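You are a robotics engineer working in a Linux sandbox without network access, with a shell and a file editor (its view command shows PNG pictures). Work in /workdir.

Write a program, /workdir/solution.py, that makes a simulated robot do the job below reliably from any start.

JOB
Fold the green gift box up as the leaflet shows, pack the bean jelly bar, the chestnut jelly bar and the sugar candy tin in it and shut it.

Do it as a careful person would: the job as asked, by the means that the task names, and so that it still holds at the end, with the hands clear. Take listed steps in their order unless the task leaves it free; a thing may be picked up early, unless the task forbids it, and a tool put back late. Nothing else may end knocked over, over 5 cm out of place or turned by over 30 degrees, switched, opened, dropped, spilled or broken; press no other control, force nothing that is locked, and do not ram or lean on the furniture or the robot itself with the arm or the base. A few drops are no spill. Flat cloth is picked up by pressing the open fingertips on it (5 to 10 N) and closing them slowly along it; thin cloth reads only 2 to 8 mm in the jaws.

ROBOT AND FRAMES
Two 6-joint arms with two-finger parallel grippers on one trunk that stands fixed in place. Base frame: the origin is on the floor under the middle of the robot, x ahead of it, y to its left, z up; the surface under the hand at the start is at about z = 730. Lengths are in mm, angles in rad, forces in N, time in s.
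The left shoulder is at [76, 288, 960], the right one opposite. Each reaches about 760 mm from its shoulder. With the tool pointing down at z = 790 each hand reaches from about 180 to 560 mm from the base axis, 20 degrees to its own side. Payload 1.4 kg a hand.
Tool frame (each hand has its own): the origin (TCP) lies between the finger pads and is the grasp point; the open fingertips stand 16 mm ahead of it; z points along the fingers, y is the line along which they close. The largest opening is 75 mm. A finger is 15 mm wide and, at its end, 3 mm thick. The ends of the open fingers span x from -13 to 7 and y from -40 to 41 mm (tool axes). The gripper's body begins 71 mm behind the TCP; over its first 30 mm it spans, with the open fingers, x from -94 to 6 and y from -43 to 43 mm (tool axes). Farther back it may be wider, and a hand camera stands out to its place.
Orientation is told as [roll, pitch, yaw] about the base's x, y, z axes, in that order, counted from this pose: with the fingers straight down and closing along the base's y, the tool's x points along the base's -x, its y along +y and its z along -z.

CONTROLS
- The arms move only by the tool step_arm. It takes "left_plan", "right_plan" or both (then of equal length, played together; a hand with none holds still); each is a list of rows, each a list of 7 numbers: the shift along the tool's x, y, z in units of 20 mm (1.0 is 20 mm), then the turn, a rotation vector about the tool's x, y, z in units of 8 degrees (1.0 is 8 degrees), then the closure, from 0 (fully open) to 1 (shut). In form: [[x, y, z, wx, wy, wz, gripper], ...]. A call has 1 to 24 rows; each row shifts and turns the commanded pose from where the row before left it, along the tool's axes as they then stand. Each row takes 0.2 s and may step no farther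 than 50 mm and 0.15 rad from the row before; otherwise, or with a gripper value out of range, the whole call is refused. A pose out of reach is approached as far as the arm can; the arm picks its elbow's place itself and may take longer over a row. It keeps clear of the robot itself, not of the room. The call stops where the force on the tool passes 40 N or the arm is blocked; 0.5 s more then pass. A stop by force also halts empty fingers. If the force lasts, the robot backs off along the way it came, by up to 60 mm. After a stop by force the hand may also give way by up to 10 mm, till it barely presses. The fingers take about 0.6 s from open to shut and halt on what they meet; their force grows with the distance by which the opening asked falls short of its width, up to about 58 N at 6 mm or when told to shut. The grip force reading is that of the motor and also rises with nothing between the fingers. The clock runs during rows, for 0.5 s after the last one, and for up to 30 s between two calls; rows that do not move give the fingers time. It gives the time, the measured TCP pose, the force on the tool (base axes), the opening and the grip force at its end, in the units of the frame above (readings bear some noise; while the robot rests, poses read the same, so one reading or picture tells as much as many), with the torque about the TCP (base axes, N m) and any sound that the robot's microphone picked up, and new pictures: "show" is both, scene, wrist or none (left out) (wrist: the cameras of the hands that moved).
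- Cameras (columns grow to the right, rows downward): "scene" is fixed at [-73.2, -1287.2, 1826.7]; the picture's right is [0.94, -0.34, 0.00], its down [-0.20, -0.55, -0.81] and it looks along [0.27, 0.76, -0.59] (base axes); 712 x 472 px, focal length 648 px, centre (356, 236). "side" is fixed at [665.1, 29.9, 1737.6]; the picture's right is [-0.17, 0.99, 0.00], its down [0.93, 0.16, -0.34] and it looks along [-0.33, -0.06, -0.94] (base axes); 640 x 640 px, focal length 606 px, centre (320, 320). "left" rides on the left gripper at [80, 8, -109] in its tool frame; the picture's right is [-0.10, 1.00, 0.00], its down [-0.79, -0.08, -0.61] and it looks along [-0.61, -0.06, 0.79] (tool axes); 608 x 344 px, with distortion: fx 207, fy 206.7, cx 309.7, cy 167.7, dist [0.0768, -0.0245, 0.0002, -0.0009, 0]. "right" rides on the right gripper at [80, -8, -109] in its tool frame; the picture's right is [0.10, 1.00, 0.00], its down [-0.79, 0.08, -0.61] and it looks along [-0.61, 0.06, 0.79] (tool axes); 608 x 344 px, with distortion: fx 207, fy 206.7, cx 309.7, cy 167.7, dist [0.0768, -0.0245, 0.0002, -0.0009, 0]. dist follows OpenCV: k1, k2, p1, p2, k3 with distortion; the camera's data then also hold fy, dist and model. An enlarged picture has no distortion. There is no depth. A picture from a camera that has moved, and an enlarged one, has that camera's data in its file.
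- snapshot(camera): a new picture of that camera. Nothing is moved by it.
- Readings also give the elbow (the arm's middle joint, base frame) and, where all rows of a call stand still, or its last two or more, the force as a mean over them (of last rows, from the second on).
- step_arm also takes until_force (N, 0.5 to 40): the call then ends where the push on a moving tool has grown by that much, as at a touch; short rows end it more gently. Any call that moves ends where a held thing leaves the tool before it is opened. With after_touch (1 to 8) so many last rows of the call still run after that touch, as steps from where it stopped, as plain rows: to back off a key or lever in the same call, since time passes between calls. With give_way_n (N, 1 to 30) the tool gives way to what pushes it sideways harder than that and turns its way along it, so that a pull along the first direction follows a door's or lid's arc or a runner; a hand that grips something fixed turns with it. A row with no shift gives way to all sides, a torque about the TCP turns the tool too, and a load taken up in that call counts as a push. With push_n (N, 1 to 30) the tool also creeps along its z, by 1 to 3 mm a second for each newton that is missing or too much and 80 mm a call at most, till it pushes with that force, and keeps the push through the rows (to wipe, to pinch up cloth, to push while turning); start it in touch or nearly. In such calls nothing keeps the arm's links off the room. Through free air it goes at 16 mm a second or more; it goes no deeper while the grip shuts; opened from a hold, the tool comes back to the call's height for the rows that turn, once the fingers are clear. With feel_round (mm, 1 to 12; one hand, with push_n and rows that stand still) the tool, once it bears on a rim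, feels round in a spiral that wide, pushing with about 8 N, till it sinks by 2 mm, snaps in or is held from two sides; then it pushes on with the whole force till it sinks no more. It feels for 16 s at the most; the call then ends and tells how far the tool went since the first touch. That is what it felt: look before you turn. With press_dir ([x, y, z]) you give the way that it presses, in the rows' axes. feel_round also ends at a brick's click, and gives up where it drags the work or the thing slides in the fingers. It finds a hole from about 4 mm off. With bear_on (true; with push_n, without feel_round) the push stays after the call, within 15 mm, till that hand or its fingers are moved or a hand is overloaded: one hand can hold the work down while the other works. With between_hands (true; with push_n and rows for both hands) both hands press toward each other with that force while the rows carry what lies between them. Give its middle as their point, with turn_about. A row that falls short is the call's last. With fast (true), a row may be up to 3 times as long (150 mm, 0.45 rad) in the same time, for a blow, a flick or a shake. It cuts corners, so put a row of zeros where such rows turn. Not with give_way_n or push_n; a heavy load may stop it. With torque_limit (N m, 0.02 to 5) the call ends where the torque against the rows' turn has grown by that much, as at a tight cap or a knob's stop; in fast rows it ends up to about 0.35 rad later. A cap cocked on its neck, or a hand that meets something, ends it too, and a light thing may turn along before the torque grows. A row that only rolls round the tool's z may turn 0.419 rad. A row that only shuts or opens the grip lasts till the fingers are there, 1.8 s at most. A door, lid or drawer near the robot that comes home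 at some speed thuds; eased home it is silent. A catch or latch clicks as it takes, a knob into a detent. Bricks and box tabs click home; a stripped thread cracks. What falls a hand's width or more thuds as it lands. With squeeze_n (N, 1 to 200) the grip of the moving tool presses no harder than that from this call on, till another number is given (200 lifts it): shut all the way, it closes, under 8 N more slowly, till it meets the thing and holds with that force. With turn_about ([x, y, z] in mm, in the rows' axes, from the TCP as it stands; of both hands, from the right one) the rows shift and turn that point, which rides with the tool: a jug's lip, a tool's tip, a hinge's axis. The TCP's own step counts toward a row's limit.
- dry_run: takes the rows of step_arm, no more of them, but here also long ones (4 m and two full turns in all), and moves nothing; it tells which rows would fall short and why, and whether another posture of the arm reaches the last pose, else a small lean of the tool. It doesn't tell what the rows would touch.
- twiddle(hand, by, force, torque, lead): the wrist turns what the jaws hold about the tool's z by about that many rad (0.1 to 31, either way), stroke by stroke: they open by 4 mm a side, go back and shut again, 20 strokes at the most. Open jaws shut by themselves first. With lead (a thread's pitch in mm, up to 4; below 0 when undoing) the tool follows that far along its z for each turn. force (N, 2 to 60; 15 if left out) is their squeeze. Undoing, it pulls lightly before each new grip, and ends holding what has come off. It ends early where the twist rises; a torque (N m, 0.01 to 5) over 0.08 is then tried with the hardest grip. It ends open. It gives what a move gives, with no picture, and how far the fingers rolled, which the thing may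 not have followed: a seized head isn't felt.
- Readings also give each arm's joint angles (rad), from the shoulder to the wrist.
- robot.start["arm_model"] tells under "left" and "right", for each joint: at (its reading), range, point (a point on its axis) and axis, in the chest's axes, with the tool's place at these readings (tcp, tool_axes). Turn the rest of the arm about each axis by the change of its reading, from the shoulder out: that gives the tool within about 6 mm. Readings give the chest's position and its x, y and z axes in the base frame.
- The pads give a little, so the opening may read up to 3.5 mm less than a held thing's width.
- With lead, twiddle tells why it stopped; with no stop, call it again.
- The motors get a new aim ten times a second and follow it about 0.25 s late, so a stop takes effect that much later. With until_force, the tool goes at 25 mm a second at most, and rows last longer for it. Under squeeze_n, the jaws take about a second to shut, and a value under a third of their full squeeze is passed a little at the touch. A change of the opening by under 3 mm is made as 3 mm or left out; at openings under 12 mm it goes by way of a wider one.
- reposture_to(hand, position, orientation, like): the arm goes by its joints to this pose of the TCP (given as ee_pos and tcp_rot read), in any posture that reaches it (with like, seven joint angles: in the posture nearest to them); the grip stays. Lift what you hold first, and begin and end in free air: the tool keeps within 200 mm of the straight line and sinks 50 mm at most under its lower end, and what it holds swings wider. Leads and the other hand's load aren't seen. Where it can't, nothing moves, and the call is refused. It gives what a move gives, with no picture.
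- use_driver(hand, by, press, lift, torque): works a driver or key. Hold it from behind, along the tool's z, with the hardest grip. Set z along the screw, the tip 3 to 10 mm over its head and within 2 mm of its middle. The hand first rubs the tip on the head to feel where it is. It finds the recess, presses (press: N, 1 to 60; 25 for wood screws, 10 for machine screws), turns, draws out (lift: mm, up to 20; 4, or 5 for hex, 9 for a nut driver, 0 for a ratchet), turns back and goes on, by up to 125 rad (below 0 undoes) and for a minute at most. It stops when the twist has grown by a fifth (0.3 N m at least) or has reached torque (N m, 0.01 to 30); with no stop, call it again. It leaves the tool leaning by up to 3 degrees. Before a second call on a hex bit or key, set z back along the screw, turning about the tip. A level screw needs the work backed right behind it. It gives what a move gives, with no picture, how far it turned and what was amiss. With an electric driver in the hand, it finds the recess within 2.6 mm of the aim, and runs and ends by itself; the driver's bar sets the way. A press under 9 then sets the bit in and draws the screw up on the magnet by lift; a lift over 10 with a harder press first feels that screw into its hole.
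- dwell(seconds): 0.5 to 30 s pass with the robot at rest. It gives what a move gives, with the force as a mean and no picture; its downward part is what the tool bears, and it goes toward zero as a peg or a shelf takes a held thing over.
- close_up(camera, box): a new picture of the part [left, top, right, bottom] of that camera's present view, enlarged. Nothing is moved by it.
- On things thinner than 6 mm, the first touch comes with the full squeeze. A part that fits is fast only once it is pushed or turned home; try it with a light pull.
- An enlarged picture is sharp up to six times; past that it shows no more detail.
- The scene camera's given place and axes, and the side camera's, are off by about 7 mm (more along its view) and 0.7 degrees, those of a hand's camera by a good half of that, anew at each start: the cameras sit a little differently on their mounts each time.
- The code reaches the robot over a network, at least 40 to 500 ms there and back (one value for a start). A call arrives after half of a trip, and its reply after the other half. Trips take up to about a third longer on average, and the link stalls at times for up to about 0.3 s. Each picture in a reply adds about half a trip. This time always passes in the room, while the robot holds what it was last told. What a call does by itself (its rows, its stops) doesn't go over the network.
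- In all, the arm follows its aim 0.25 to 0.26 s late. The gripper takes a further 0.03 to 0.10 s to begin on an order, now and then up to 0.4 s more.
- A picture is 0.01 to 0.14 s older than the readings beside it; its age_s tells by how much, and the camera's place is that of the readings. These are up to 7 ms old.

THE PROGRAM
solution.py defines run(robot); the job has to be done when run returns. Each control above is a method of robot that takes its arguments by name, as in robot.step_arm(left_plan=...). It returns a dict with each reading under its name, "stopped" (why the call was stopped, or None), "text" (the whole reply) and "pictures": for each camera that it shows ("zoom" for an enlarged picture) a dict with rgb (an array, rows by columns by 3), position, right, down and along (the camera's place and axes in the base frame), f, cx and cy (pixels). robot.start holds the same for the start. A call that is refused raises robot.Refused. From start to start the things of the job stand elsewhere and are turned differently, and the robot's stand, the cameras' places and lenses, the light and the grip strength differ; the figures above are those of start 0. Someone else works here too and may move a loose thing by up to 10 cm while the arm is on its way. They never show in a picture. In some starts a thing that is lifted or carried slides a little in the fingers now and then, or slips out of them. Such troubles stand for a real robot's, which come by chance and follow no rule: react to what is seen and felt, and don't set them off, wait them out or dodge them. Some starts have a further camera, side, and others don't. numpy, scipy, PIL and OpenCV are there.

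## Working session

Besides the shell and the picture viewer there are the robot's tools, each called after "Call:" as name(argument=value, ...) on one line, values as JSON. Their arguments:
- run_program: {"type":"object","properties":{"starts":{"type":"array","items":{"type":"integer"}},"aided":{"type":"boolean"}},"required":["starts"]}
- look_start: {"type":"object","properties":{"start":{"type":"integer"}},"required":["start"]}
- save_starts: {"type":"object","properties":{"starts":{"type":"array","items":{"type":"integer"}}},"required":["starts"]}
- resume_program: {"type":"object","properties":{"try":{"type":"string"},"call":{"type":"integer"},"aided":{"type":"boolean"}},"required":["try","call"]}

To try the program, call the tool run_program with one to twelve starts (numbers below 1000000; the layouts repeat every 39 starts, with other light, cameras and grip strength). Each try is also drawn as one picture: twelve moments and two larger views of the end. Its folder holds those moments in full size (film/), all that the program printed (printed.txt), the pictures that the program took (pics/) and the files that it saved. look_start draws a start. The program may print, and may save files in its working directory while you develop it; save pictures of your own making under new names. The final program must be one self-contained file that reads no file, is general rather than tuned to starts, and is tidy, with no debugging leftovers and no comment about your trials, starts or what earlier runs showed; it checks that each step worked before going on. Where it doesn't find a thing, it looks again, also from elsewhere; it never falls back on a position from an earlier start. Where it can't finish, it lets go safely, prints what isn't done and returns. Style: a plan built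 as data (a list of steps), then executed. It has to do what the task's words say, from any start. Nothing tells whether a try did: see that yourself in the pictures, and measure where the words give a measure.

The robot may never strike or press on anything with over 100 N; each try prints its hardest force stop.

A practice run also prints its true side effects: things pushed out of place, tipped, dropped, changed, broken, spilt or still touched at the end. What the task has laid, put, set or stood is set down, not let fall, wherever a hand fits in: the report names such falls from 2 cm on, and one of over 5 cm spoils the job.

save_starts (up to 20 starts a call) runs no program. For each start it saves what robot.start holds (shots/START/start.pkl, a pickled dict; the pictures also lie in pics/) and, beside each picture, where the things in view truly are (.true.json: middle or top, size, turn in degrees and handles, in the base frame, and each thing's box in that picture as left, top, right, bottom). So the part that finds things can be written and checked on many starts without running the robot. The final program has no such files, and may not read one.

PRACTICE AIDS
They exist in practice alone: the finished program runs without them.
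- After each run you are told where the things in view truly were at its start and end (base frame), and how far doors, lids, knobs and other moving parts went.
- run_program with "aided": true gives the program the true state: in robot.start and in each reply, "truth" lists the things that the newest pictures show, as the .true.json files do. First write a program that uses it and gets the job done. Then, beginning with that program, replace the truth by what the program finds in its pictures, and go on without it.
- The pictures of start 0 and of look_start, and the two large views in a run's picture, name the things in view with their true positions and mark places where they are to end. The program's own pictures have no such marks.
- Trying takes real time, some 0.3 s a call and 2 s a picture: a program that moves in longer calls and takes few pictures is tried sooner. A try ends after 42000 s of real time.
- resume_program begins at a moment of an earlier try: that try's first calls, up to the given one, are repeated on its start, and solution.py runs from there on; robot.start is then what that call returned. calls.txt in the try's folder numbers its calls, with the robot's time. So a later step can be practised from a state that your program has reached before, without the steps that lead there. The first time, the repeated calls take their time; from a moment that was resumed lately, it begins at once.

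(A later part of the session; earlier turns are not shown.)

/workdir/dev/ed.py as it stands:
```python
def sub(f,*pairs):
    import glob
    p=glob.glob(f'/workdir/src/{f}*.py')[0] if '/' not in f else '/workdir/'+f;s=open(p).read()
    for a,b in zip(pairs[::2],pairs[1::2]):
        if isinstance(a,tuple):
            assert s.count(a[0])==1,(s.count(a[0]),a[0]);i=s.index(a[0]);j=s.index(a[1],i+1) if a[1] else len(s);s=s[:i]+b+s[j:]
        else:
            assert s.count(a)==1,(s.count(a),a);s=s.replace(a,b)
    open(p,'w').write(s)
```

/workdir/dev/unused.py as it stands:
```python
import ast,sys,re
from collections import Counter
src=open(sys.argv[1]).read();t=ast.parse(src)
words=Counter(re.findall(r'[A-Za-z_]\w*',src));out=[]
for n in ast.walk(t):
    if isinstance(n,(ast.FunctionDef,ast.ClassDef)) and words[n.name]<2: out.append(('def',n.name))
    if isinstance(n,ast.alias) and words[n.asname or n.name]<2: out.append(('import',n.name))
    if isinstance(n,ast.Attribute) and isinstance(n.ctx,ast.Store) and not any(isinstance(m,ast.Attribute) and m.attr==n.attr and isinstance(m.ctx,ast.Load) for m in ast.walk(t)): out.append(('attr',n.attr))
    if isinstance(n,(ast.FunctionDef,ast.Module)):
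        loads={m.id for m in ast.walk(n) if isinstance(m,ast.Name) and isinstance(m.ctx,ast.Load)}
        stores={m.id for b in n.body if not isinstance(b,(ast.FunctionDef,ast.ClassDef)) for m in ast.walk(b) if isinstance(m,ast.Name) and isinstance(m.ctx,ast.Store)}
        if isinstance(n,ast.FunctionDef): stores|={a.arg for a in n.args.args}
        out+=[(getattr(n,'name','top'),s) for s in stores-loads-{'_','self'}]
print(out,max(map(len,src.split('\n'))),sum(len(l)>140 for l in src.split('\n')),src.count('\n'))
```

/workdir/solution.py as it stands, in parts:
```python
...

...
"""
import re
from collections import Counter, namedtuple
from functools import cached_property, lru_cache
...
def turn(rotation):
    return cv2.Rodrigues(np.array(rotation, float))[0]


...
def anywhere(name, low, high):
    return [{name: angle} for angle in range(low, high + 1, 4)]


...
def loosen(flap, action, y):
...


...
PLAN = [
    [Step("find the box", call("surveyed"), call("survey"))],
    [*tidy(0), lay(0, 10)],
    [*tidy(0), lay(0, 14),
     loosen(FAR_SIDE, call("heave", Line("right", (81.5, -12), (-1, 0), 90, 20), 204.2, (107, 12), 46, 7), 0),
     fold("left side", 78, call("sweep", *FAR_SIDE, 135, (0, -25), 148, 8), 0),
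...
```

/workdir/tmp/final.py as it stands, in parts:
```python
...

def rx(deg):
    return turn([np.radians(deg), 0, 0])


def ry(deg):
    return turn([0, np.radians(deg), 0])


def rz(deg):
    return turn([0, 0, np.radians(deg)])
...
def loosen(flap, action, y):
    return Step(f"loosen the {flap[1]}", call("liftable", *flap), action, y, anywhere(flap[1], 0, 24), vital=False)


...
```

```bash
cd /workdir && cat src/i_fold.py
```

```text
# ---------------------------------------------------------------- folding

# A line on the table in the bench frame, with the hand that works across it and how that hand is turned.
Line = namedtuple("Line", "hand point outward yaw tilt")
# A hand's path; steer, if given, yields it piece by piece, according to where the hand has got to.
Stroke = namedtuple("Stroke", "path speed hold steer", defaults=[0, None])


def underside(radius, fold):
    """A point under a flap that is folded so far, as out from its crease + up * 1j."""
    return (radius - 0.5j * CARD) * cis(fold) + 0.5j * CARD


def braced(pin, path):
    """The aims with which a pinning finger leans against the other hand's pushes."""
    return [pin._replace(force=pin.force - 0.55 * target.force * (1, 1, 0)) for target in path]


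class Job(Packer):
    levelled = False

    def bent(self, name, least):
        return self.folds[name] >= least

    def stationed(self, index, tolerance):
        """Whether the box lies at that station, to within so many mm and half as many degrees."""
        offset = inverse(self.stations[index]) @ self.box
        return np.hypot(offset[0, 3] / 2, offset[1, 3]) < tolerance and abs(yaw_of(offset)) < tolerance / 2

    def overhangs(self, line, length):
        """Whether an edge so far out from the line juts out over the table's."""
        return carry(self.bench, vec(*line.point, 0) + length * vec(*line.outward, 0))[0] < self.front

    def liftable(self, line, name, length):
        """Whether a finger can get under that flap."""
        return self.bent(name, 6) or self.overhangs(line, length)

    def lid_lifted(self):
        """Whether a finger can get under the lid's flap."""
        return carry(panel_frames(frame(), self.folds)["lid flap"], (241, 0, 0))[2] > 8

    def place(self, index, wall):
        """Bring the box nearer to that station: by the wall if it stands, else by its face."""
        poses = between(level(self.box), self.stations[index])
        if self.bent("right side", 70):
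            self.alone(wall.hand, self.handling(wall, [[pose @ inverse(poses[0]) for pose in poses]]))
        else:
            poses = poses[:len(poses) // 2 + 1] if len(poses) > 9 else poses
            self.slide(poses)
        self.note_box(poses[-1])

    def slide(self, poses):
        """With a fingertip of each hand on the flat blank, slide and turn it through these poses."""
        paths = {}
        for hand, spot in zip(HANDS, slide_spots(poses, self.front)):
            places = np.array([carry(pose, spot) for pose in poses]) - (0, 0, TABLE)
            drags = 2.2 * unit(np.gradient(places, axis=0) + 1e-6)
            paths[hand] = [self.rig.eased(hand, aim(WORLD, place, 0, (-5, 18 * HANDS[hand]), 0, drag + (0, 0, -5)))
                           for place, drag in zip(places, drags)]
        self.travel(**{hand: raised(path[0], 12) for hand, path in paths.items()})
        self.move(40, **{hand: [path[0]._replace(force=-5 * UP)] for hand, path in paths.items()})
        goals = {hand: self.rig.reached(hand).place + path[-1].place - path[0].place for hand, path in paths.items()}
        self.move(60, **paths)
        lags = {hand: np.clip(goal - self.rig.reached(hand).place, -15, 15) * (1, 1, 0) for hand, goal in goals.items()}
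        self.move(30, **{hand: [path[-1]._replace(place=path[-1].place + lags[hand])] for hand, path in paths.items()})
        self.move(40, **{hand: [path[-1]._replace(force=-5 * UP), raised(path[-1], 12)] for hand, path in paths.items()})

    def work(self, hand, strokes, spot, shapes=(), press=18, before=0):
        """Pin the card at spot with the other hand while this one makes its strokes, so many of them before the pin is set."""
        rig, holder = self.rig, OTHER[hand]
        strokes = [stroke._replace(path=[rig.eased(hand, target) for target in stroke.path]) for stroke in strokes]
        keys = [target for stroke in strokes for target in stroke.path[::2] + stroke.path[-1:]][:24]
        arm = [rig.bulk(hand, target) for target in keys]
        card = [blank_cloud(*shape) for shape in [(self.box, self.folds), *shapes][before:]]
        card += [] if self.leaflet is None else [carry(self.leaflet, LEAFLET)]
        place = carry(self.bench, (*spot, CARD)[:3])
        press = min(press, SHOULDER_TORQUE / np.linalg.norm(place[:2] - SHOULDERS[holder]))
        lift = 35 if before else 14
        pins = rig.postures(holder, place, -press * UP, np.vstack(arm + [points - lift * UP for points in (arm[0], arm[-1])] + card))
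        pin = next((pin for pin in pins if not rig.collides({hand: keys, holder: [lifted(raised(pin, 0), lift)] + braced(pin, keys[1:])})), pins[0])
        touch, above = raised(pin, 0), lifted(raised(pin, 0), lift)
        self.travel(**{hand: strokes[0].path[0], holder: above})
        for k, (path, speed, hold, steer) in enumerate(strokes):
            if k == before:
                self.move(50, **{holder: [touch, pin]})
            for piece in steer() if steer else [path]:
                counter = braced(pin, piece) if k >= before else [above] * len(piece)
                self.move(speed, **{hand: [rig.eased(hand, target) for target in piece], holder: counter})
            if hold:
                rig.wait(hold)
        self.move(50, **{holder: [touch, above]})

    def pad(self, line, place, lean, gap, force=0j, finger=1):
        """An aim for the outer (1) or inner (-1) finger pad; place and force are given as out from the line + up * 1j."""
        outward = vec(*line.outward, 0)
        side = finger * np.sign(rz(line.yaw)[:, 1] @ outward)
        return self.at(vec(*line.point, place.imag) + place.real * outward, line.yaw,
                       (lean * outward - line.tilt * rz(line.yaw)[:, 0])[:2], gap, force.real * outward + force.imag * UP, side)

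    def heave(self, line, length, spot, angle, bite):
        """Pin a lying flap and lift the far edge of the blank by friction, so that the flap's crease takes a set."""
        jutting = self.overhangs(line, length)

        def pose(fold, inward, onward, clear=0.0):
            lean = 8 - 0.6 * fold
            force = complex(-inward, max(onward, 0) if jutting else onward) * cis(fold)
            return self.pad(line, underside(length + clear, fold) - 7 * jutting * cis(90 - lean), lean, 64, force)

        load = 0.2 + 200 / length
        hinge = about(carry(self.bench, (*line.point, 0)), turn(self.bench[:3, :3] @ np.cross((*line.outward, 0), UP) * np.radians(angle)))
        self.work(line.hand, [
            Stroke([raised(pose(0, 0, 0, 6), 12), pose(0, 0, -3, 4), pose(0, bite + 1, -4), pose(0, bite, -3)], 40),
            Stroke([pose(fold, bite, load * min(1, fold / 13)) for fold in (0.3, 1, 3, *np.linspace(8, angle, 6))], 45),
            Stroke([pose(2 * angle / 3, bite, load), pose(angle / 3, bite, 0), pose(angle / 3, 0, 0), pose(angle / 3, 0, 0, 20)], 80),
        ], spot, [(hinge @ self.box, self.folds)])

    def alone(self, hand, strokes):
        """Make strokes with one hand while the other stays out of the way."""
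        self.park(OTHER[hand])
        self.travel(**{hand: self.rig.eased(hand, strokes[0].path[0])})
        for path, speed, hold, _ in strokes:
            self.move(speed, **{hand: [self.rig.eased(hand, target) for target in path]})
            if hold:
                self.rig.wait(hold)

    def handling(self, wall, legs, follow=1.0):
        """Strokes that pinch a standing wall, take it through each leg's motions and let go."""
        def pose(motion, gap, height=20):
            target = self.pad(wall, height * 1j, 0, gap, finger=0)
            return target._replace(place=carry(motion, target.place), axes=turn(follow * rotvec(motion[:3, :3])) @ target.axes)

        still, shut, last = frame(), CARD - 2.2, legs[-1][-1]
        return ([Stroke([pose(still, 44, 55), pose(still, 44), pose(still, shut)], 50, 0.5)]
                + [Stroke([pose(motion, shut) for motion in leg], 60, 0.5) for leg in legs]
                + [Stroke([pose(last, 30), pose(last, 30, 60)], 70)])

    def rock(self, wall, name, spot, angle, follow=0.7):
        """Tip the box by a standing wall over the crease of a flap that stays down, so that the crease takes a set."""
        pivot, axis = carry(self.box, PANELS[name][1]), -self.box[:3, :3] @ np.radians(PANELS[name][2])
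        legs = [[about(pivot, turn(tip * axis)) for tip in tips] for tips in (np.linspace(0, angle, 6), np.linspace(angle, 5, 4))]
        self.work(wall.hand, self.handling(wall, legs, follow), spot, [(legs[0][-1] @ self.box, self.folds)], 14)

    def sweep(self, line, name, length, torque, spot, end, hold=0, scoop=15, gap=64):
        """Put a finger, leaning by scoop, under a flap that stands off the table and fold the flap to end."""
        aloft = name == "lid flap" and self.folds[name] < 15
        start, overlap, floor = 18 if aloft else self.folds[name], max(13, length / 8), 3.5
        if self.overhangs(line, length):
            scoop, floor = 25, -12
        elif start < 11 and length < 50:
            end, hold = 52, 0  # with so little hold on the flap, it is only loosened further

        def pose(fold, clear=0.0, load=1.0, ground=floor):
            """The edge clings to the pad till the flap is steep; only then can the finger slide down on it."""
            lean = np.interp(fold, (20, 75), (scoop, 15))
            lever = np.interp(fold, (75 - lean, 90 - lean), (length, length - overlap))
            slant = cis(max(fold, 90 - lean))
            first, most = (min((underside(length, part).imag - ground) / slant.imag, overlap) for part in (start, fold))
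            depth = min(most, np.interp(fold + scoop, (65, 90), (max(first, length / 8), overlap)))
            rise = min(80 - fold, lean + 5) if fold < 90 - lean else 90 - fold
            force = load * torque / (lever * cis(fold + rise).imag)
            return self.pad(line, underside(length, fold) - depth * slant + clear, lean, gap, -force * cis(-rise))

        def miss(target):
            offset = self.bench[:3, :3].T @ (carry(self.rig.tool(line.hand), target.point) - target.place)
            return complex(offset[:2] @ line.outward, offset[2])

        def steer():
            ground = floor + 0.5 + (np.clip(miss(entry).imag, -3, 4) if grounded else 0)
            fold, load, folds = start, 0.9, np.arange(start, 181, 2)
            for _ in range(16):
                goal = min(end, fold + 20)
                yield [pose(part, 0, load, ground) for part in (fold + 3, (fold + goal) / 2, goal)]
                fold = min(folds, key=lambda part: abs(miss(pose(part, 0, 0, ground))))
                load = np.clip(load + (goal - fold) * min(length, 60) ** 2 / (1500 * torque), 0.2, 1.8)
                if fold > end - 4:
                    break

        back, away, entry = min(end, 100), scoop * 2 / 3, pose(start, 0 if aloft else 6, 0)
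        grounded = floor > 0 and entry.place[2] < TABLE + 4
        self.work(line.hand, [
            Stroke([raised(pose(start, away + 2, 0), 14), raised(pose(start, away, 0), floor + 5), raised(entry, floor + 5),
                    raised(entry, floor + 4), entry._replace(force=-2 * grounded * UP)], 40),
            Stroke([pose(fold) for fold in np.linspace(start, end, 20)], max(30, length / 3), hold, steer),
            Stroke([pose(fold, 0, load) for fold, load in zip(np.linspace(end, back, 4), (0.5, 0.4, 0.3, 0.2))]
                   + [pose(back - 25, 8, 0), raised(pose(back - 25, 12, 0), length + 15)], 60),
        ], spot, [(self.box, {**self.folds, "back wall": 0, name: fold}) for fold in (min(end, 90), end)], before=int(aloft))

    def tuck(self, hand, name, spot, end, hold=0):
        """Swing a standing ear inward, pushing low on it with the flat or the back of the shut fingers."""
        u, v = np.sign(PANELS[name][1][:2])
        upright = {**self.folds, PANELS[name][0]: 86}

        def pose(most, fold, clear=0.0, force=1.1):
            T = inverse(self.bench) @ panel_frames(self.box, {**upright, name: fold})[name]
            outward = unit(vec(*-T[:2, 2], 0))
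            yaw = -u * np.clip(v * (fold - 90), 0, most)
            back, flat = rz(yaw).T[:2]
            place = carry(T, (u * 94, v * 94, 0)) + outward * (7 * abs(outward @ back) + 3.5 * abs(outward @ flat) + clear)
            return self.at(place, yaw, (3 * outward + 12 * (outward @ flat) * flat)[:2], 0, -force * outward)

        start = self.folds[name]
        most = max((65, 55, 45, 35), key=lambda most: min(1.5, *(self.rig.room(hand, pose(most, fold)) for fold in (start, end))))
        self.work(hand, [
            Stroke([pose(most, start - 15, 12, 0)] + [pose(most, fold) for fold in np.linspace(start, end, 17)], 40, hold),
            Stroke([pose(most, end - 20, 0, 0.7), pose(most, 100, 0, 0), pose(most, 80, 4, 0), raised(pose(most, 80, 6, 0), 60)], 60),
        ], spot, [(self.box, {**self.folds, name: end})], 14)

    def roll(self, line, spot):
        """Raise the front wall, bend the inner wall over it with one finger and pinch it home against the other."""
        wall, bend = self.folds["front wall"], self.folds["wall top"] + self.folds["inner wall"]

        def pose(wall, bend, push, clear=0.0):
            way, top = wall + bend, underside(40.9, wall)
            lean = np.interp(way, (60, 130, 180, 210), (35, 20, 18, 0))
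            edge = 40.9 * cis(wall) + 6.9 * cis(wall + min(0.8 * bend, 90)) + underside(39.4, way)
            tip = edge - min(13, edge.imag - 3) * cis(max(way, 101 - lean)) + np.interp(way, (120, 180), (3, 0)) + clear
            gap = np.interp(bend, (0, 30, 80, 120), (-6, 10, 6, 0)) + (top - tip).real / cis(lean).real
            force = push * cis(90 + max(way, 90))
            return self.pad(line, tip, lean, max(gap, 0), complex(min(force.real, 0), force.imag), -1)

        def astride(gap, outer=CARD / 2, force=0j):
            return self.pad(line, outer - gap + 9j, 0, gap, force, -1)

        over = [(90, 12, 2.5), (90, 26, 4.5), (90, 45, 5.2), (90, 60, 5.6), (90, 75, 6), (90, 90, 7)]
        down = [(86, 75, 3.5), (88, 90, 6), (88, 100, 7), (89, 115, 7.5), (90, 130, 8.5)]
        if bend < 45:
            passes = [[(fold, bend, 1) for fold in np.linspace(wall + 12, 90, 8)] + [stage for stage in over if stage[1] > bend],
                      [(86, 70, 2), (80, 50, 0)]]
        else:
            down = [stage for stage in down if stage[1] >= min(bend + 15, 130)]
            passes = [np.linspace((wall, bend, 0.5), (down[0][0], down[0][1] - 10, 4), 6)]
        paths = [[pose(*stage) for stage in stages] for stages in (*passes, down)]
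        paths[0][:0] = pose(wall, bend, 0, 12), pose(wall, bend, 0)
        paths[-1] += astride(28, force=-8j), astride(24, force=-2j)
        self.rig.clicks = 0
        self.work(line.hand, list(map(Stroke, paths, (40, 30, 25))), spot,
                  [(self.box, {**self.folds, "front wall": 90, "wall top": top, "inner wall": 0}) for top in (45, 90)])
        self.park(OTHER[line.hand])
        self.move(20, **{line.hand: [astride(6, -0.5)] * 8 + [astride(26, 6.5)]})
        self.seat(line, False)

    def seat(self, line, afresh=True):
        """Pinch the rolled wall while the other hand presses on its crown, then open the pinch: the tabs click home."""
        rig, hand, presser = self.rig, line.hand, OTHER[line.hand]
        pinch, wide = (self.pad(line._replace(point=(45, line.point[1])), outer - gap + 14j, 0, gap, 0j, -1)
                       for gap, outer in ((6, -0.5), (26, 6.5)))
        place = carry(self.bench, (np.clip(self.front + 24 - self.bench[0, 3], -62, -25), 56, 46))
        force = min(20, SHOULDER_TORQUE / np.linalg.norm(place[:2] - SHOULDERS[presser]))
        presses = rig.postures(presser, place, -force * UP, np.vstack([rig.bulk(hand, target) for target in (pinch, raised(wide, 56))]))
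        press = next((press for press in presses if not rig.collides({hand: [pinch] * 2, presser: [raised(press, 58), press]})), presses[0])
        if afresh:
            self.park(presser)
            self.travel(**{hand: raised(wide, 56)})
        self.move(40, **{hand: [wide, pinch, pinch]})
        if rig.gap(hand) < 7:
            raise Halted("the rolled wall is not in the jaws")
        self.travel(**{presser: raised(press, 58)})
        for _ in range(4):
            self.move(40, {"squeeze_n": 6}, **{hand: [pinch] * 3})
            self.move(40, **{presser: [raised(press, 0), press, press]})
            self.move(40, **{hand: [pinch._replace(force=-10 * UP)] * 4})
            self.move(40, {"squeeze_n": 200}, **{hand: [pinch, wide]})
            if rig.clicks:
                break
            self.move(40, **{presser: [raised(press, 52)]})
        if rig.clicks:
            homes = {hand: rig.eased(hand, self.at((45, 52, 45), 0, (0, 0), 0, -22 * UP)), presser: press._replace(place=place - 2 * self.bench[:3, 1])}
            self.move(60, **{hand: [raised(wide, 55), raised(homes[hand], 55)], presser: [raised(press, 52), raised(homes[presser], 52)]})
            self.move(40, **{hand: [raised(home, 0), home] for hand, home in homes.items()})
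            rig.wait(6)
        self.move(60, **{hand: [raised(target, 0), raised(target, 60)] for hand, target in rig.aims.items()})

    def rolled(self):
        return self.folds["front wall"] > 70 and self.folds["wall top"] + self.folds["inner wall"] > 135

    def shut(self, line):
        """Lower the lid with one finger while the next backs the box; the other hand pins the box, then tucks the flap in."""
        rig, hand, helper = self.rig, line.hand, OTHER[line.hand]
        wall, lid, flap = (self.folds[name] for name in ("back wall", "lid", "lid flap"))

        def on_lid(wall, lid, push, clear=0.0):
            way = wall + lid
            overlap, slant = np.interp(way, (50, 80, 135), (16, 20, 48.7)), cis(max(way, 68))
            tip = 40.8 * cis(wall) + underside(108.7, way) - overlap * slant + np.interp(way, (120, 155), (3, 0))
            return self.pad(line, tip + clear, 37, 68, push * slant * cis(108), -1)

        def astride(lid, push, backing=0.0):
            target = self.pad(line, 2.3 + 30j, 34 - 0.9 * (lid - 66), 68, complex(-backing, -push))
            return through(target, self.pad(line, -57 + 30j, 0, 0).place)

        def on_flap(lid, fold, push, clear=0.0):
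            way = 90 + lid + fold
            tip = 40.8j + 108.7 * cis(90 + lid) + underside(24.5, way) - (clear + 1.5) * cis(way + 90)
            return self.pad(line, tip, -52, 0, push * cis(way + 95), 0)

        def pin(push=0.0):
            return self.pad(line, -114.5 + 45j, -42, 0, push + 0.7 - 15j, 0)

        def lid_height():
            return carry(rig.tool(hand), swing[0].point)[2] - TABLE

        swing = ([on_lid(wall, lid, 0, 20)] + [on_lid(fold, lid + 5, 1.3) for fold in np.linspace(wall, 90, 7)]
                 + [on_lid(90, fold, 3.2) for fold in np.linspace(lid + 12, 63, 9)])
        self.travel(**{hand: swing[0], helper: raised(pin(), 58)})
        self.folds.update({"back wall": 50, "lid": 45})  # as the lid will stand if it springs back
        self.move(30, **{helper: [raised(pin(), 0), pin()]})
        self.move(55, **{hand: swing, helper: [pin(np.linalg.norm(target.force[:2])) for target in swing]})
        aside = [raised(pin(), 47), self.pad(line, -144 + 52j, -52, 0, 0j, 0), self.pad(line, -142 + 90j, -52, 0, 0j, 0), on_flap(62, flap, 0, 6)]
        self.move(40, **{hand: [astride(62, 1.6)] * 4, helper: aside})
        firm = np.interp(flap, (52, 75), (5, 3.9))
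        for part in ([(62, flap, 0.6), (62, flap + 8, 1.5), (62, 80, 0.6 * firm), (62, 92, 0.85 * firm)],
                     [(62, 102, 0.95 * firm)], [(63, 110, firm)], [(69, 108, 0.95 * firm), (76, 104, 0.9 * firm)]):
            trim = np.clip((rig.aims[helper].place - rig.reached(helper).place)[2], -9, 5)
            targets = [lifted(on_flap(*stage), trim) for stage in part]
            self.move(15, **{helper: targets, hand: [astride(stage[0], np.interp(stage[0], (62, 69), (0.8, 3.5)), 0.85 * np.linalg.norm(target.force[:2]))
                                                     for stage, target in zip(part, targets)]})
        self.move(20, **{helper: [on_flap(76, 95, 0), on_flap(74, 80, 0, 25)], hand: [astride(79, 4)] * 2})
        for push in (4.5, 5, 6, 7):
            if not 48.5 < lid_height() < 58:
                break
            self.move(20, **{hand: [astride(79, push)]})
        if lid_height() < 52:
            rig.wait(10)
        self.move(20, **{hand: [astride(79, 2), astride(79, 0), astride(70, 0)]})
        self.move(40, **{hand: [self.pad(line, 8 + 75j, 20, 68), self.pad(line, 130 + 110j, 20, 68)]})

    def level_lid(self, hand):
        """Press the lid down with one finger till the other rests on the front wall."""
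        press = self.at((0, 48.5, 45), 0, (0, 0), 11, -7 * UP)
        self.alone(hand, [Stroke([raised(press, 90), raised(press, 0), press], 30, 20), Stroke([raised(press, 0), raised(press, 70)], 20)])
        self.levelled = True

    def lowered(self, least):
        return self.folds["back wall"] + self.folds["lid"] > least

    def is_shut(self):
        return self.levelled and self.lowered(174)
```

```bash
cd /workdir && cat src/f_rig.py src/g_bench.py
```

```text
# ---------------------------------------------------------------- moving and looking

class Halted(Exception):
    """A move was cut short."""


# A place for a point of the tool, with the tool's axes, the jaws' gap and the force to push with.
Aim = namedtuple("Aim", "place axes gap force point")


def aim(base, place, yaw=0.0, lean=(0, 0), gap=0.0, force=(0, 0, 0), finger=0):
    """An aim given in the frame base; lean tips the wrist toward its x and y, finger picks a pad by its side."""
    axes = turn(np.radians([-lean[1], lean[0], 0])) @ rz(yaw) @ DOWN
    return Aim(carry(base, place), base[:3, :3] @ axes, gap, base[:3, :3] @ vec(*force), TIP + (0, finger * gap / 2, 0))


def tool_frame(target):
    return frame(target.place - target.axes @ target.point, target.axes)


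def blend(a, b, t):
    mixed = Aim(*(x + (y - x) * t for x, y in zip(a, b)))
    angles = [Rotation.from_matrix(target.axes @ DOWN).as_euler("XYZ") for target in (a, b)]
    return mixed._replace(axes=Rotation.from_euler("XYZ", angles[0] + (angles[1] - angles[0]) * t).as_matrix() @ DOWN)


def raised(target, height):
    """The same aim without its push, at least that high over the table."""
    return target._replace(place=vec(*target.place[:2], max(target.place[2], TABLE + height)), force=np.zeros(3))


def lifted(target, height):
    return target._replace(place=target.place + height * UP)


def moved(motion, target):
    return target._replace(place=carry(motion, target.place), axes=motion[:3, :3] @ target.axes)


def through(target, place):
    """The same pose, with its force acting through another place."""
    return target._replace(place=place, point=target.point + (place - target.place) @ target.axes)


def row(step, gap):
    return np.r_[step[:3, 3] / 20, np.degrees(rotvec(step[:3, :3])) / 8, np.clip(1 - gap / JAWS, 0, 1)].tolist()


WORLD = frame((0, 0, TABLE))


class Rig:
    """The robot, moved by where its hands truly are."""

    def __init__(self, robot):
        self.robot, self.reply = robot, robot.start
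        self.arms = {hand: Arm(hand, robot.start) for hand in HANDS}
        self.aims = {hand: self.reached(hand) for hand in HANDS}
        self.clicks = 0

    def joints(self, hand):
        return backward(hand, read_frame(self.reply, hand))

    def tool(self, hand):
        return self.arms[hand].tool(self.joints(hand))

    def gap(self, hand):
        return float(np.clip(self.reply[hand + "_grip_width"], 0, JAWS))

    def reached(self, hand):
        T = self.tool(hand)
        return Aim(carry(T, TIP), T[:3, :3], self.gap(hand), np.zeros(3), TIP)

    def eased(self, hand, target):
        """The target, leaned as little as it takes to bring it within the arm's reach."""
        leans = [(0, 0)] + [(size * x, size * y) for size in range(5, 41, 5) for x, y in ((-1, 0), (0, 1), (0, -1), (1, 0))]
        options = (target._replace(axes=turn(np.radians([-y, x, 0])) @ target.axes) for x, y in leans)
        return next((option for option in options if self.room(hand, option) > 1), target)

    def room(self, hand, target):
        return self.arms[hand].room(tool_frame(target), target.force, target.point)

    def motors(self, hand, target):
        return self.arms[hand].motors(tool_frame(target), target.force, target.point)

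    def bulk(self, hand, target):
        """The room that an arm takes up at that aim, but for the fingertips."""
        T, points = tool_frame(target), hand_cloud(round(target.gap))
        return np.vstack([carry(T, points[points[:, 2] < -10]), arm_cloud(hand, T)])

    def clearance(self, paths):
        """How near the arms come to each other between the first and the last but one of these aims; less if the robot would halt."""
        tracks = {hand: [blend(a, b, t) for a, b in zip(path, path[1:-1]) for t in np.linspace(0.15, 0.85, 6)] for hand, path in paths.items()}
        nearest = 30
        for targets in zip(*tracks.values()):
            aims = {**self.aims, **dict(zip(tracks, targets))}
            left, right = (self.bulk(hand, aims[hand]) for hand in HANDS)
            nearest = min(nearest, cKDTree(left).query(right, distance_upper_bound=30)[0].min())
        return round(nearest) - 20 * self.collides(tracks)

    def postures(self, hand, place, force, obstacles):
        """The easy ways for the shut fingers to press on a place while the hand keeps clear of the obstacles, easiest first."""
        tree = cKDTree(obstacles)

        def merit(yaw, lean):
            target = aim(frame(), place, yaw, lean, 0, force)
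            target = target._replace(point=TIP - (6, 2, 0) * np.tanh(8 * target.axes[2]))  # the tips' lowest corner
            points = self.bulk(hand, target)
            clear = min(tree.query(points, distance_upper_bound=25)[0].min(), points[:, 2].min() - TABLE, 25)
            return min(clear - 10, 3 * self.room(hand, target)) + clear / 5 - np.hypot(*lean) / 8 - abs(yaw) / 40, target

        s = HANDS[hand]
        choices = product(s * np.arange(-90, 61, 30), product((-20, -10, 0, 10), s * np.arange(0, 41, 10)))
        options = sorted((merit(*choice) for choice in choices), key=lambda option: -option[0])
        return [target for score, target in options if score > options[0][0] - 18]

    def collides(self, paths):
        """Whether the robot would halt short of these aims to keep clear of itself."""
        plans = {}
        for hand, path in paths.items():
            poses = [self.arms[hand].command] + [forward(hand, self.motors(hand, target)) for target in path]
            plans[hand + "_plan"] = [row(inverse(a) @ b, JAWS) for a, b in zip(poses, poses[1:])]
        try:
            return "would meet" in self.robot.dry_run(**plans)["text"]
        except self.robot.Refused:
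            return False

    def row_count(self, hand, a, b, speed):
        swing = np.abs(backward(hand, tool_frame(b)) - backward(hand, tool_frame(a)))
        seconds = max(np.linalg.norm(b.place - a.place) / speed,
                      np.linalg.norm(rotvec(a.axes.T @ b.axes)) / 0.6, swing[5] / 0.6, swing[:3].max() / 0.7,
                      np.linalg.norm(b.force - a.force) / 15, abs(b.gap - a.gap) / (2 * speed))
        return max(1, int(np.ceil(seconds / 0.2)))

    def rows(self, hand, targets):
        """A row for each target, and the command that holds after each."""
        arm, rows, before = self.arms[hand], [], self.motors(hand, self.aims[hand])
        commands = [arm.command]
        for target in targets:
            q = self.motors(hand, target)
            arm.heading = np.clip(arm.heading + (q - before) / FRICTION, -1, 1)
            step = inverse(commands[-1]) @ forward(hand, q + FRICTION * arm.heading)
            step = frame(capped(step[:3, 3], 49), turn(capped(rotvec(step[:3, :3]), 0.148)))
            rows.append(row(step, target.gap))
            commands.append(commands[-1] @ step)
            before = q
        return rows, commands[1:]

    def move(self, paths, speed=120.0, carrying=False, **options):
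        """Take each hand through its aims, together; card that slides out of the jaws, one jolt or a near miss don't end the move."""
        tracks = {hand: [] for hand in paths}
        for stage in zip(*paths.values()):
            starts = [tracks[hand][-1] if tracks[hand] else self.aims[hand] for hand in paths]
            count = max(self.row_count(*leg, speed) for leg in zip(paths, starts, stage))
            for hand, a, b in zip(paths, starts, stage):
                tracks[hand] += [blend(a, b, (k + 1) / count) for k in range(count)]
        length, done, trouble = len(next(iter(tracks.values()))), 0, 0
        while done < length:
            count = int(np.ceil((length - done) / np.ceil((length - done) / 21)))
            passed, stop, shortfall = self.play({hand: track[done:done + count] for hand, track in tracks.items()}, options)
            trouble += shortfall / 5 + (0 if not stop else 1 if "held thing" in stop else 3 if "passed its limit" in stop else 9)
            if trouble > 5 or stop and carrying:
                raise Halted(stop or "a pose was out of reach")
            done += min(passed, count - bool(stop))

    def play(self, tracks, options):
        """Send one call's worth of aims; returns how many were passed, why the call stopped and by how much it fell short."""
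        targets, plans, commands = {}, {}, {}
        for hand, track in tracks.items():
            targets[hand] = aims = [blend(self.aims[hand], track[0], 0.35)] + track
            aims[-1:] = [blend(aims[-2], aims[-1], t) for t in (0.6, 0.9, 1)]
            plans[hand + "_plan"], commands[hand] = self.rows(hand, aims)
        try:
            self.reply = self.robot.step_arm(**plans, **options)
        except self.robot.Refused as refusal:
            self.reply = {**self.reply, "text": "", "stopped": str(refusal)}
        text, stop = self.reply["text"], self.reply["stopped"]
        self.clicks += "click" in text
        shortfall = sum(float(mm) + 100 * float(rad) for mm, rad in re.findall(r"short by ([\d.]+) mm and ([\d.]+) rad", text))
        last = min(map(int, re.findall(r"(?:stopped in|the arm can:) row (\d+)", text) + [len(aims)])) - 1
        for hand in tracks:
            self.aims[hand] = targets[hand][last]
            self.arms[hand].command = read_frame(self.reply, hand) if stop else commands[hand][last]
            self.arms[hand].adrift |= bool(stop or shortfall)
        return last if stop else max(last, 1), stop, shortfall

    def anchor(self, hand):
        """In free air, make the robot's own command equal to the one that is kept here."""
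        arm = self.arms[hand]
        if arm.adrift:
            angles = Rotation.from_matrix(arm.command[:3, :3] @ DOWN).as_euler("xyz")
            try:
                self.reply = self.robot.reposture_to(hand=hand, position=arm.command[:3, 3].tolist(),
                                                     orientation=angles.tolist(), like=self.reply[hand + "_joint angles"])
                arm.adrift = False
            except self.robot.Refused:
                pass

    def wait(self, seconds):
        self.reply = self.robot.dwell(seconds=seconds)
        self.clicks += "click" in self.reply["text"]

    def view(self, hand, margin=3):
        """A picture from that hand's camera, with the hands masked."""
        arm = self.arms[hand]
        view = View(self.robot.snapshot(camera=hand)["pictures"][hand])
        view.hand, view.joints = hand, backward(hand, view.camera @ inverse(arm.read_mount))
        view.camera = arm.tool(view.joints) @ arm.mount()
        for other in HANDS:
            own = other == hand
            pieces = hand_pieces(self.gap(other)) + ([] if own else [corners((-20, 100), (-22, 22), (-150, -95))])
            for piece in pieces:
                view.hide(carry(arm.tool(view.joints) if own else self.tool(other), piece), margin if own else 2 * margin)
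        if self.aims[hand].force.any():
            view.doubt = 3 * view.doubt
        return view


# ---------------------------------------------------------------- the workplace

OTHER = {"left": "right", "right": "left"}
PARKED = ((340, 270, 190), 0, (5, 20))
OVERVIEW = [((300, 190, 170), 0, (28, 0)), PARKED]
LOOKOUTS = [((400, 70, 175), -20, (0, 0)), ((400, 400, 175), 20, (0, 0)), ((480, 220, 175), -75, (-12, 0)),
            ((300, 400, 175), 0, (25, 0)), *OVERVIEW, ((330, -30, 175), -30, (15, 0)), ((520, 330, 175), 0, (-25, 0))]
SURVEY = [((0, 100, 130), 0, (15, 10)), ((-20, 70, 100), -75, (0, -5)),
          ((20, -10, 90), -15, (-20, 30)), ((-10, 50, 100), 55, (5, 25))]


def patch(us, vs):
    return corners(np.linspace(*us, 40), np.linspace(*vs, 40), [0])


# A place where the box is worked on. Its x is given against that of the table's front edge, so that the flaps on the
# near side lie either well on the table or well over its edge. The fingers need the area of the table, the hands
# need the room; to find it in front of the leaflet, the place may go back, go right and turn by the leeway.
Station = namedtuple("Station", "fronts xs y yaw area room leeway")
STATIONS = [
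    Station((256, 275, 276, 290, 325, 380), (386, 405, 376, 386, 392, 430), 76, -76, patch((-190, 115), (-158, 158)),
            vec((80, 120, 0), (-20, 246, 100), (-51, 247, 105), (-111, 212, 88), (-142, 184, 85)), (35, 130, 0)),
    Station((262, 275, 276, 292, 350, 380), (418, 431, 403, 418, 418, 445), 92, -103,
            np.vstack([patch((-100, 215), (-142, 142)), patch((215, 322), (-10, 72))]),
            vec((12, 148, 98), (-60, 85, 0)), (35, 100, 0)),
    Station((262, 275, 276, 292, 350, 380), (418, 431, 403, 418, 418, 445), 92, -103, patch((-100, 250), (-115, 115)),
            vec((-60, 85, 0), (-184, 136, 106), (-250, 136, 117)), (40, 60, 24)),
]


def sided(hand, base, place, yaw, lean):
    """An aim with open jaws, written for the left hand and mirrored for the right one."""
    s = HANDS[hand]
    return aim(base, vec(*place) * (1, s, 1), s * yaw, (lean[0], s * lean[1]), JAWS)


class Workplace:
    """What is known of the table and the things on it, and the moves that find it out."""

    def __init__(self, robot):
        self.rig = Rig(robot)
        self.box, self.folds, self.sweets = None, dict(FLAT), {}
        self.front = self.right = self.leaflet = None
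        self.stations, self.in_sight = [], False

    @property
    def bench(self):
        """The working frame: under the middle of the floor panel, x toward the left side, y toward the front wall."""
        return level(self.box) @ frame(R=rz(90))

    def at(self, *place_and_posture):
        return aim(self.bench, *place_and_posture)

    def move(self, speed, options=None, **paths):
        self.rig.move(paths, speed, **(options or {}))

    def headroom(self):
        return max(75, blank_cloud(frame(), self.folds)[:, 2].max() + 30)

    def travel(self, **targets):
        """Go up, across above the card and down to the targets, swinging as wide as keeps the hands apart."""
        def route(width):
            paths = {}
            for hand, target in targets.items():
                start, end = (raised(via, self.headroom()) for via in (self.rig.aims[hand], target))
                wide = [via._replace(place=blend(start, end, t).place + (0, width * HANDS[hand], 0))
                        for via, t in ((start, 0.1), (end, 0.9))] if width else [blend(start, end, 0.5)]
                paths[hand] = [self.rig.eased(hand, via) for via in (start, *wide, end, target)]
            return self.rig.clearance(paths), paths

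        routes = []
        for width in (0, 30, 60, 100, 150):
            routes.append(route(width))
            if routes[-1][0] > 14:
                break
        self.move(160, **best(routes)[1])
        for hand in targets:
            self.rig.anchor(hand)

    def park(self, *hands):
        targets = {hand: sided(hand, WORLD, *PARKED) for hand in hands}
        away = {hand: target for hand, target in targets.items() if not np.allclose(target.place, self.rig.aims[hand].place)}
        if away:
            self.travel(**away)

    def let_go(self):
        """Open the jaws a little and take both hands straight up and away."""
        for _ in range(3):
            self.rig.aims = {hand: self.rig.reached(hand) for hand in HANDS}
            loose = {hand: target._replace(gap=min(JAWS, target.gap + 10)) for hand, target in self.rig.aims.items()}
            try:
                self.move(50, {"squeeze_n": 200}, **{hand: [target, self.rig.eased(hand, raised(target, 70))]
                                                     for hand, target in loose.items()})
                return self.park(*HANDS)
            except Halted:
                continue

    def survey(self):
        """Find the flat blank, use it as a target to learn where the hands truly are, and map the table."""
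        rig, views = self.rig, []
        for lookout in OVERVIEW:
            self.travel(**{hand: sided(hand, WORLD, *lookout) for hand in HANDS})
            views += [rig.view(hand, 10) for hand in HANDS]
        sightings = list(filter(None, (sight_blank(view, search_blank(view)) for view in views)))
        seen = [level(view.camera @ inverse(relative)) for view, relative, _ in sightings[:1]]
        middle = frame(np.clip(carry(seen[0] if seen else WORLD, (30, 0, 0)), (370, -70, TABLE), (430, 70, TABLE)))
        for hand in HANDS:
            for lookout in SURVEY:
                self.move(160, **{hand: [rig.eased(hand, sided(hand, middle, *lookout))]})
                view = rig.view(hand, 10)
                views.append(view)
                sightings += filter(None, [sight_blank(view, seen) or sight_blank(view, search_blank(view))])
            self.park(hand)
        if min(sum(view.hand == hand for view, _, _ in sightings) for hand in HANDS) < 4:
            return
        view, relative, _ = sightings[0]
        box, _ = calibrate(rig.arms, sightings, level(view.camera @ inverse(relative)), [])
        groups = [[view for view in views if view.hand == hand] for hand in HANDS]
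        for _ in range(2):
            marks = [(group[0], finger_marks(rig.arms[group[0].hand], group)) for group in groups]
            box, misfit = calibrate(rig.arms, sightings, box, marks)
        rig.aims = {hand: rig.reached(hand) for hand in HANDS}
        if misfit.max() < 12:
            for view in views:
                view.camera = rig.arms[view.hand].tool(view.joints) @ rig.arms[view.hand].mount()
            self.box, self.in_sight = box, True
            self.notice(views)
            self.front, self.right = find_table(views)
            self.leaflet = find_leaflet([view for group in groups for view in group[:3]], box)
            self.stations = [self.settled(station) for station in STATIONS]

    def surveyed(self):
        return self.box is not None

    def settled(self, station):
        """The box's pose at a station, drawn back from the leaflet as far as it takes."""
        def merit(back, right, twist):
            pose = on_table(np.interp(self.front, station.fronts, station.xs) - back, station.y - right, station.yaw + twist)
            return min(leaflet_gap(self.leaflet, carry(pose, station.room)), 16) - (4 * back + right + twist) / 15, pose

        return best(merit(*shift) for shift in product(*(np.linspace(0, limit, 9) for limit in station.leeway)))[1]

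    def ground(self, place):
        """How high over the table a thing lies at that place: on the card or beside it."""
        return CARD * (np.linalg.norm(blank_cloud(level(self.box), self.folds) - place, axis=1).min() < 5)

    def notice(self, views, nearby=None):
        """Note the sweets that these views show in new places; the one that is nearby is seen well enough for any change."""
        for name, sweet in SWEETS.items():
            pose = find_sweet(views, sweet, self.ground)
            if pose is not None and (name == nearby or not self.knows(name) or np.linalg.norm((pose - self.sweets[name])[:2, 3]) > 15):
                self.sweets[name] = pose

    def note_box(self, box):
        """Note that the box has gone there, with the sweets that lie on it."""
        motion, self.box = level(box) @ inverse(level(self.box)), box
        self.sweets.update({name: motion @ pose for name, pose in self.sweets.items() if pose[2, 3] > TABLE + CARD / 2})

    def look(self, hands, guesses=()):
        """Measure the box anew from these hands; guesses are the ways in which its folds may have changed."""
        views = [self.rig.view(hand) for hand in hands]
        fit = track_blank(views, self.box, self.folds, guesses, SEATED if self.seated() else ())
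        self.in_sight = trusted(fit)
        if self.in_sight:
            self.note_box(fit.box)
            self.folds = fit.folds
            if self.seated():
                self.folds.update(SEATED)
        self.notice(views)

    def seated(self):
        """Whether the inner wall's tabs were heard to click home and still hold the front wall up."""
        return self.rig.clicks > 0 and self.folds["front wall"] > 78

    def tour(self):
        """Take the hands in turn to each place that overlooks a part of the table."""
        for lookout, hand in product(LOOKOUTS, HANDS):
            target = self.rig.eased(hand, sided(hand, WORLD, *lookout))
            if leaflet_gap(self.leaflet, self.rig.bulk(hand, target)) > 25:
                self.park(OTHER[hand])
                self.travel(**{hand: target})
                yield hand

    def watch(self, y=0.0, guesses=()):
        """Lift both hands over that part of the box and measure it; look round for it if it is not there."""
        base = frame(np.clip(carry(self.bench, (0, y, 0)), (360, -70, TABLE), (420, 60, TABLE)))
        height = max(155, self.headroom() + 10)
        left = (-25, 95, height), 0, (10, 14)
        if guesses and {"right side", "right lid wing"} & set(guesses[0]):  # from overhead, a near flap's angle does not show
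            base[0, 3], left = 340, ((-28, 70, 85), 0, (-8, 14))
        self.travel(left=sided("left", base, *left), right=sided("right", base, (10, 80, height), 0, (10, 14)))
        self.look(HANDS, guesses)
        lookouts = self.tour()
        while not self.in_sight and (hand := next(lookouts, None)):
            self.look([hand], guesses)

    def seek(self, name):
        """Look round the table till that sweet shows."""
        for hand in self.tour():
            self.notice([self.rig.view(hand)])
            if name in self.sweets:
                break

    def knows(self, name):
        return name in self.sweets
```

```bash
cd /workdir && cat > /tmp/edit1.py <<'EOF'
exec(open('dev/ed.py').read())
sub('a', '''def rx(deg):
    return turn([np.radians(deg), 0, 0])


def ry(deg):
    return turn([0, np.radians(deg), 0])


''', '', 'import re\nfrom collections', '''"""Fold the green gift box as its leaflet shows, pack the three sweets in it and shut it.

The hand cameras first use the flat blank as a target to learn where the hands truly are. A hinged model of the
blank is then fitted to the pictures after each step of PLAN, and a step that did not take is made again.
"""
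import re
from collections''')
sub('j', 'anywhere(flap[1], 0, 24), vital=False)', 'anywhere(flap[1], 0, 24), 6, False)')
EOF
python3 /tmp/edit1.py && cat src/[a-y]_*.py > solution.py && python3 -m py_compile solution.py && python3 dev/unused.py solution.py; wc solution.py; head -20 solution.py; grep -n "Step(f\"loosen" solution.py
```

```text
[('def', 'run')] 154 5 1876
 1876 12297 97487 solution.py
"""Fold the green gift box as its leaflet shows, pack the three sweets in it and shut it.

The hand cameras first use the flat blank as a target to learn where the hands truly are. A hinged model of the
blank is then fitted to the pictures after each step of PLAN, and a step that did not take is made again.
"""
import re
from collections import Counter, namedtuple
from functools import cached_property, lru_cache
from itertools import product
from operator import methodcaller as call

import cv2
import numpy as np
from scipy.ndimage import maximum_filter1d
from scipy.optimize import least_squares
from scipy.spatial import cKDTree
from scipy.spatial.transform import Rotation

# ---------------------------------------------------------------- geometry

1785:    return Step(f"loosen the {flap[1]}", call("liftable", *flap), action, y, anywhere(flap[1], 0, 24), 6, False)
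```

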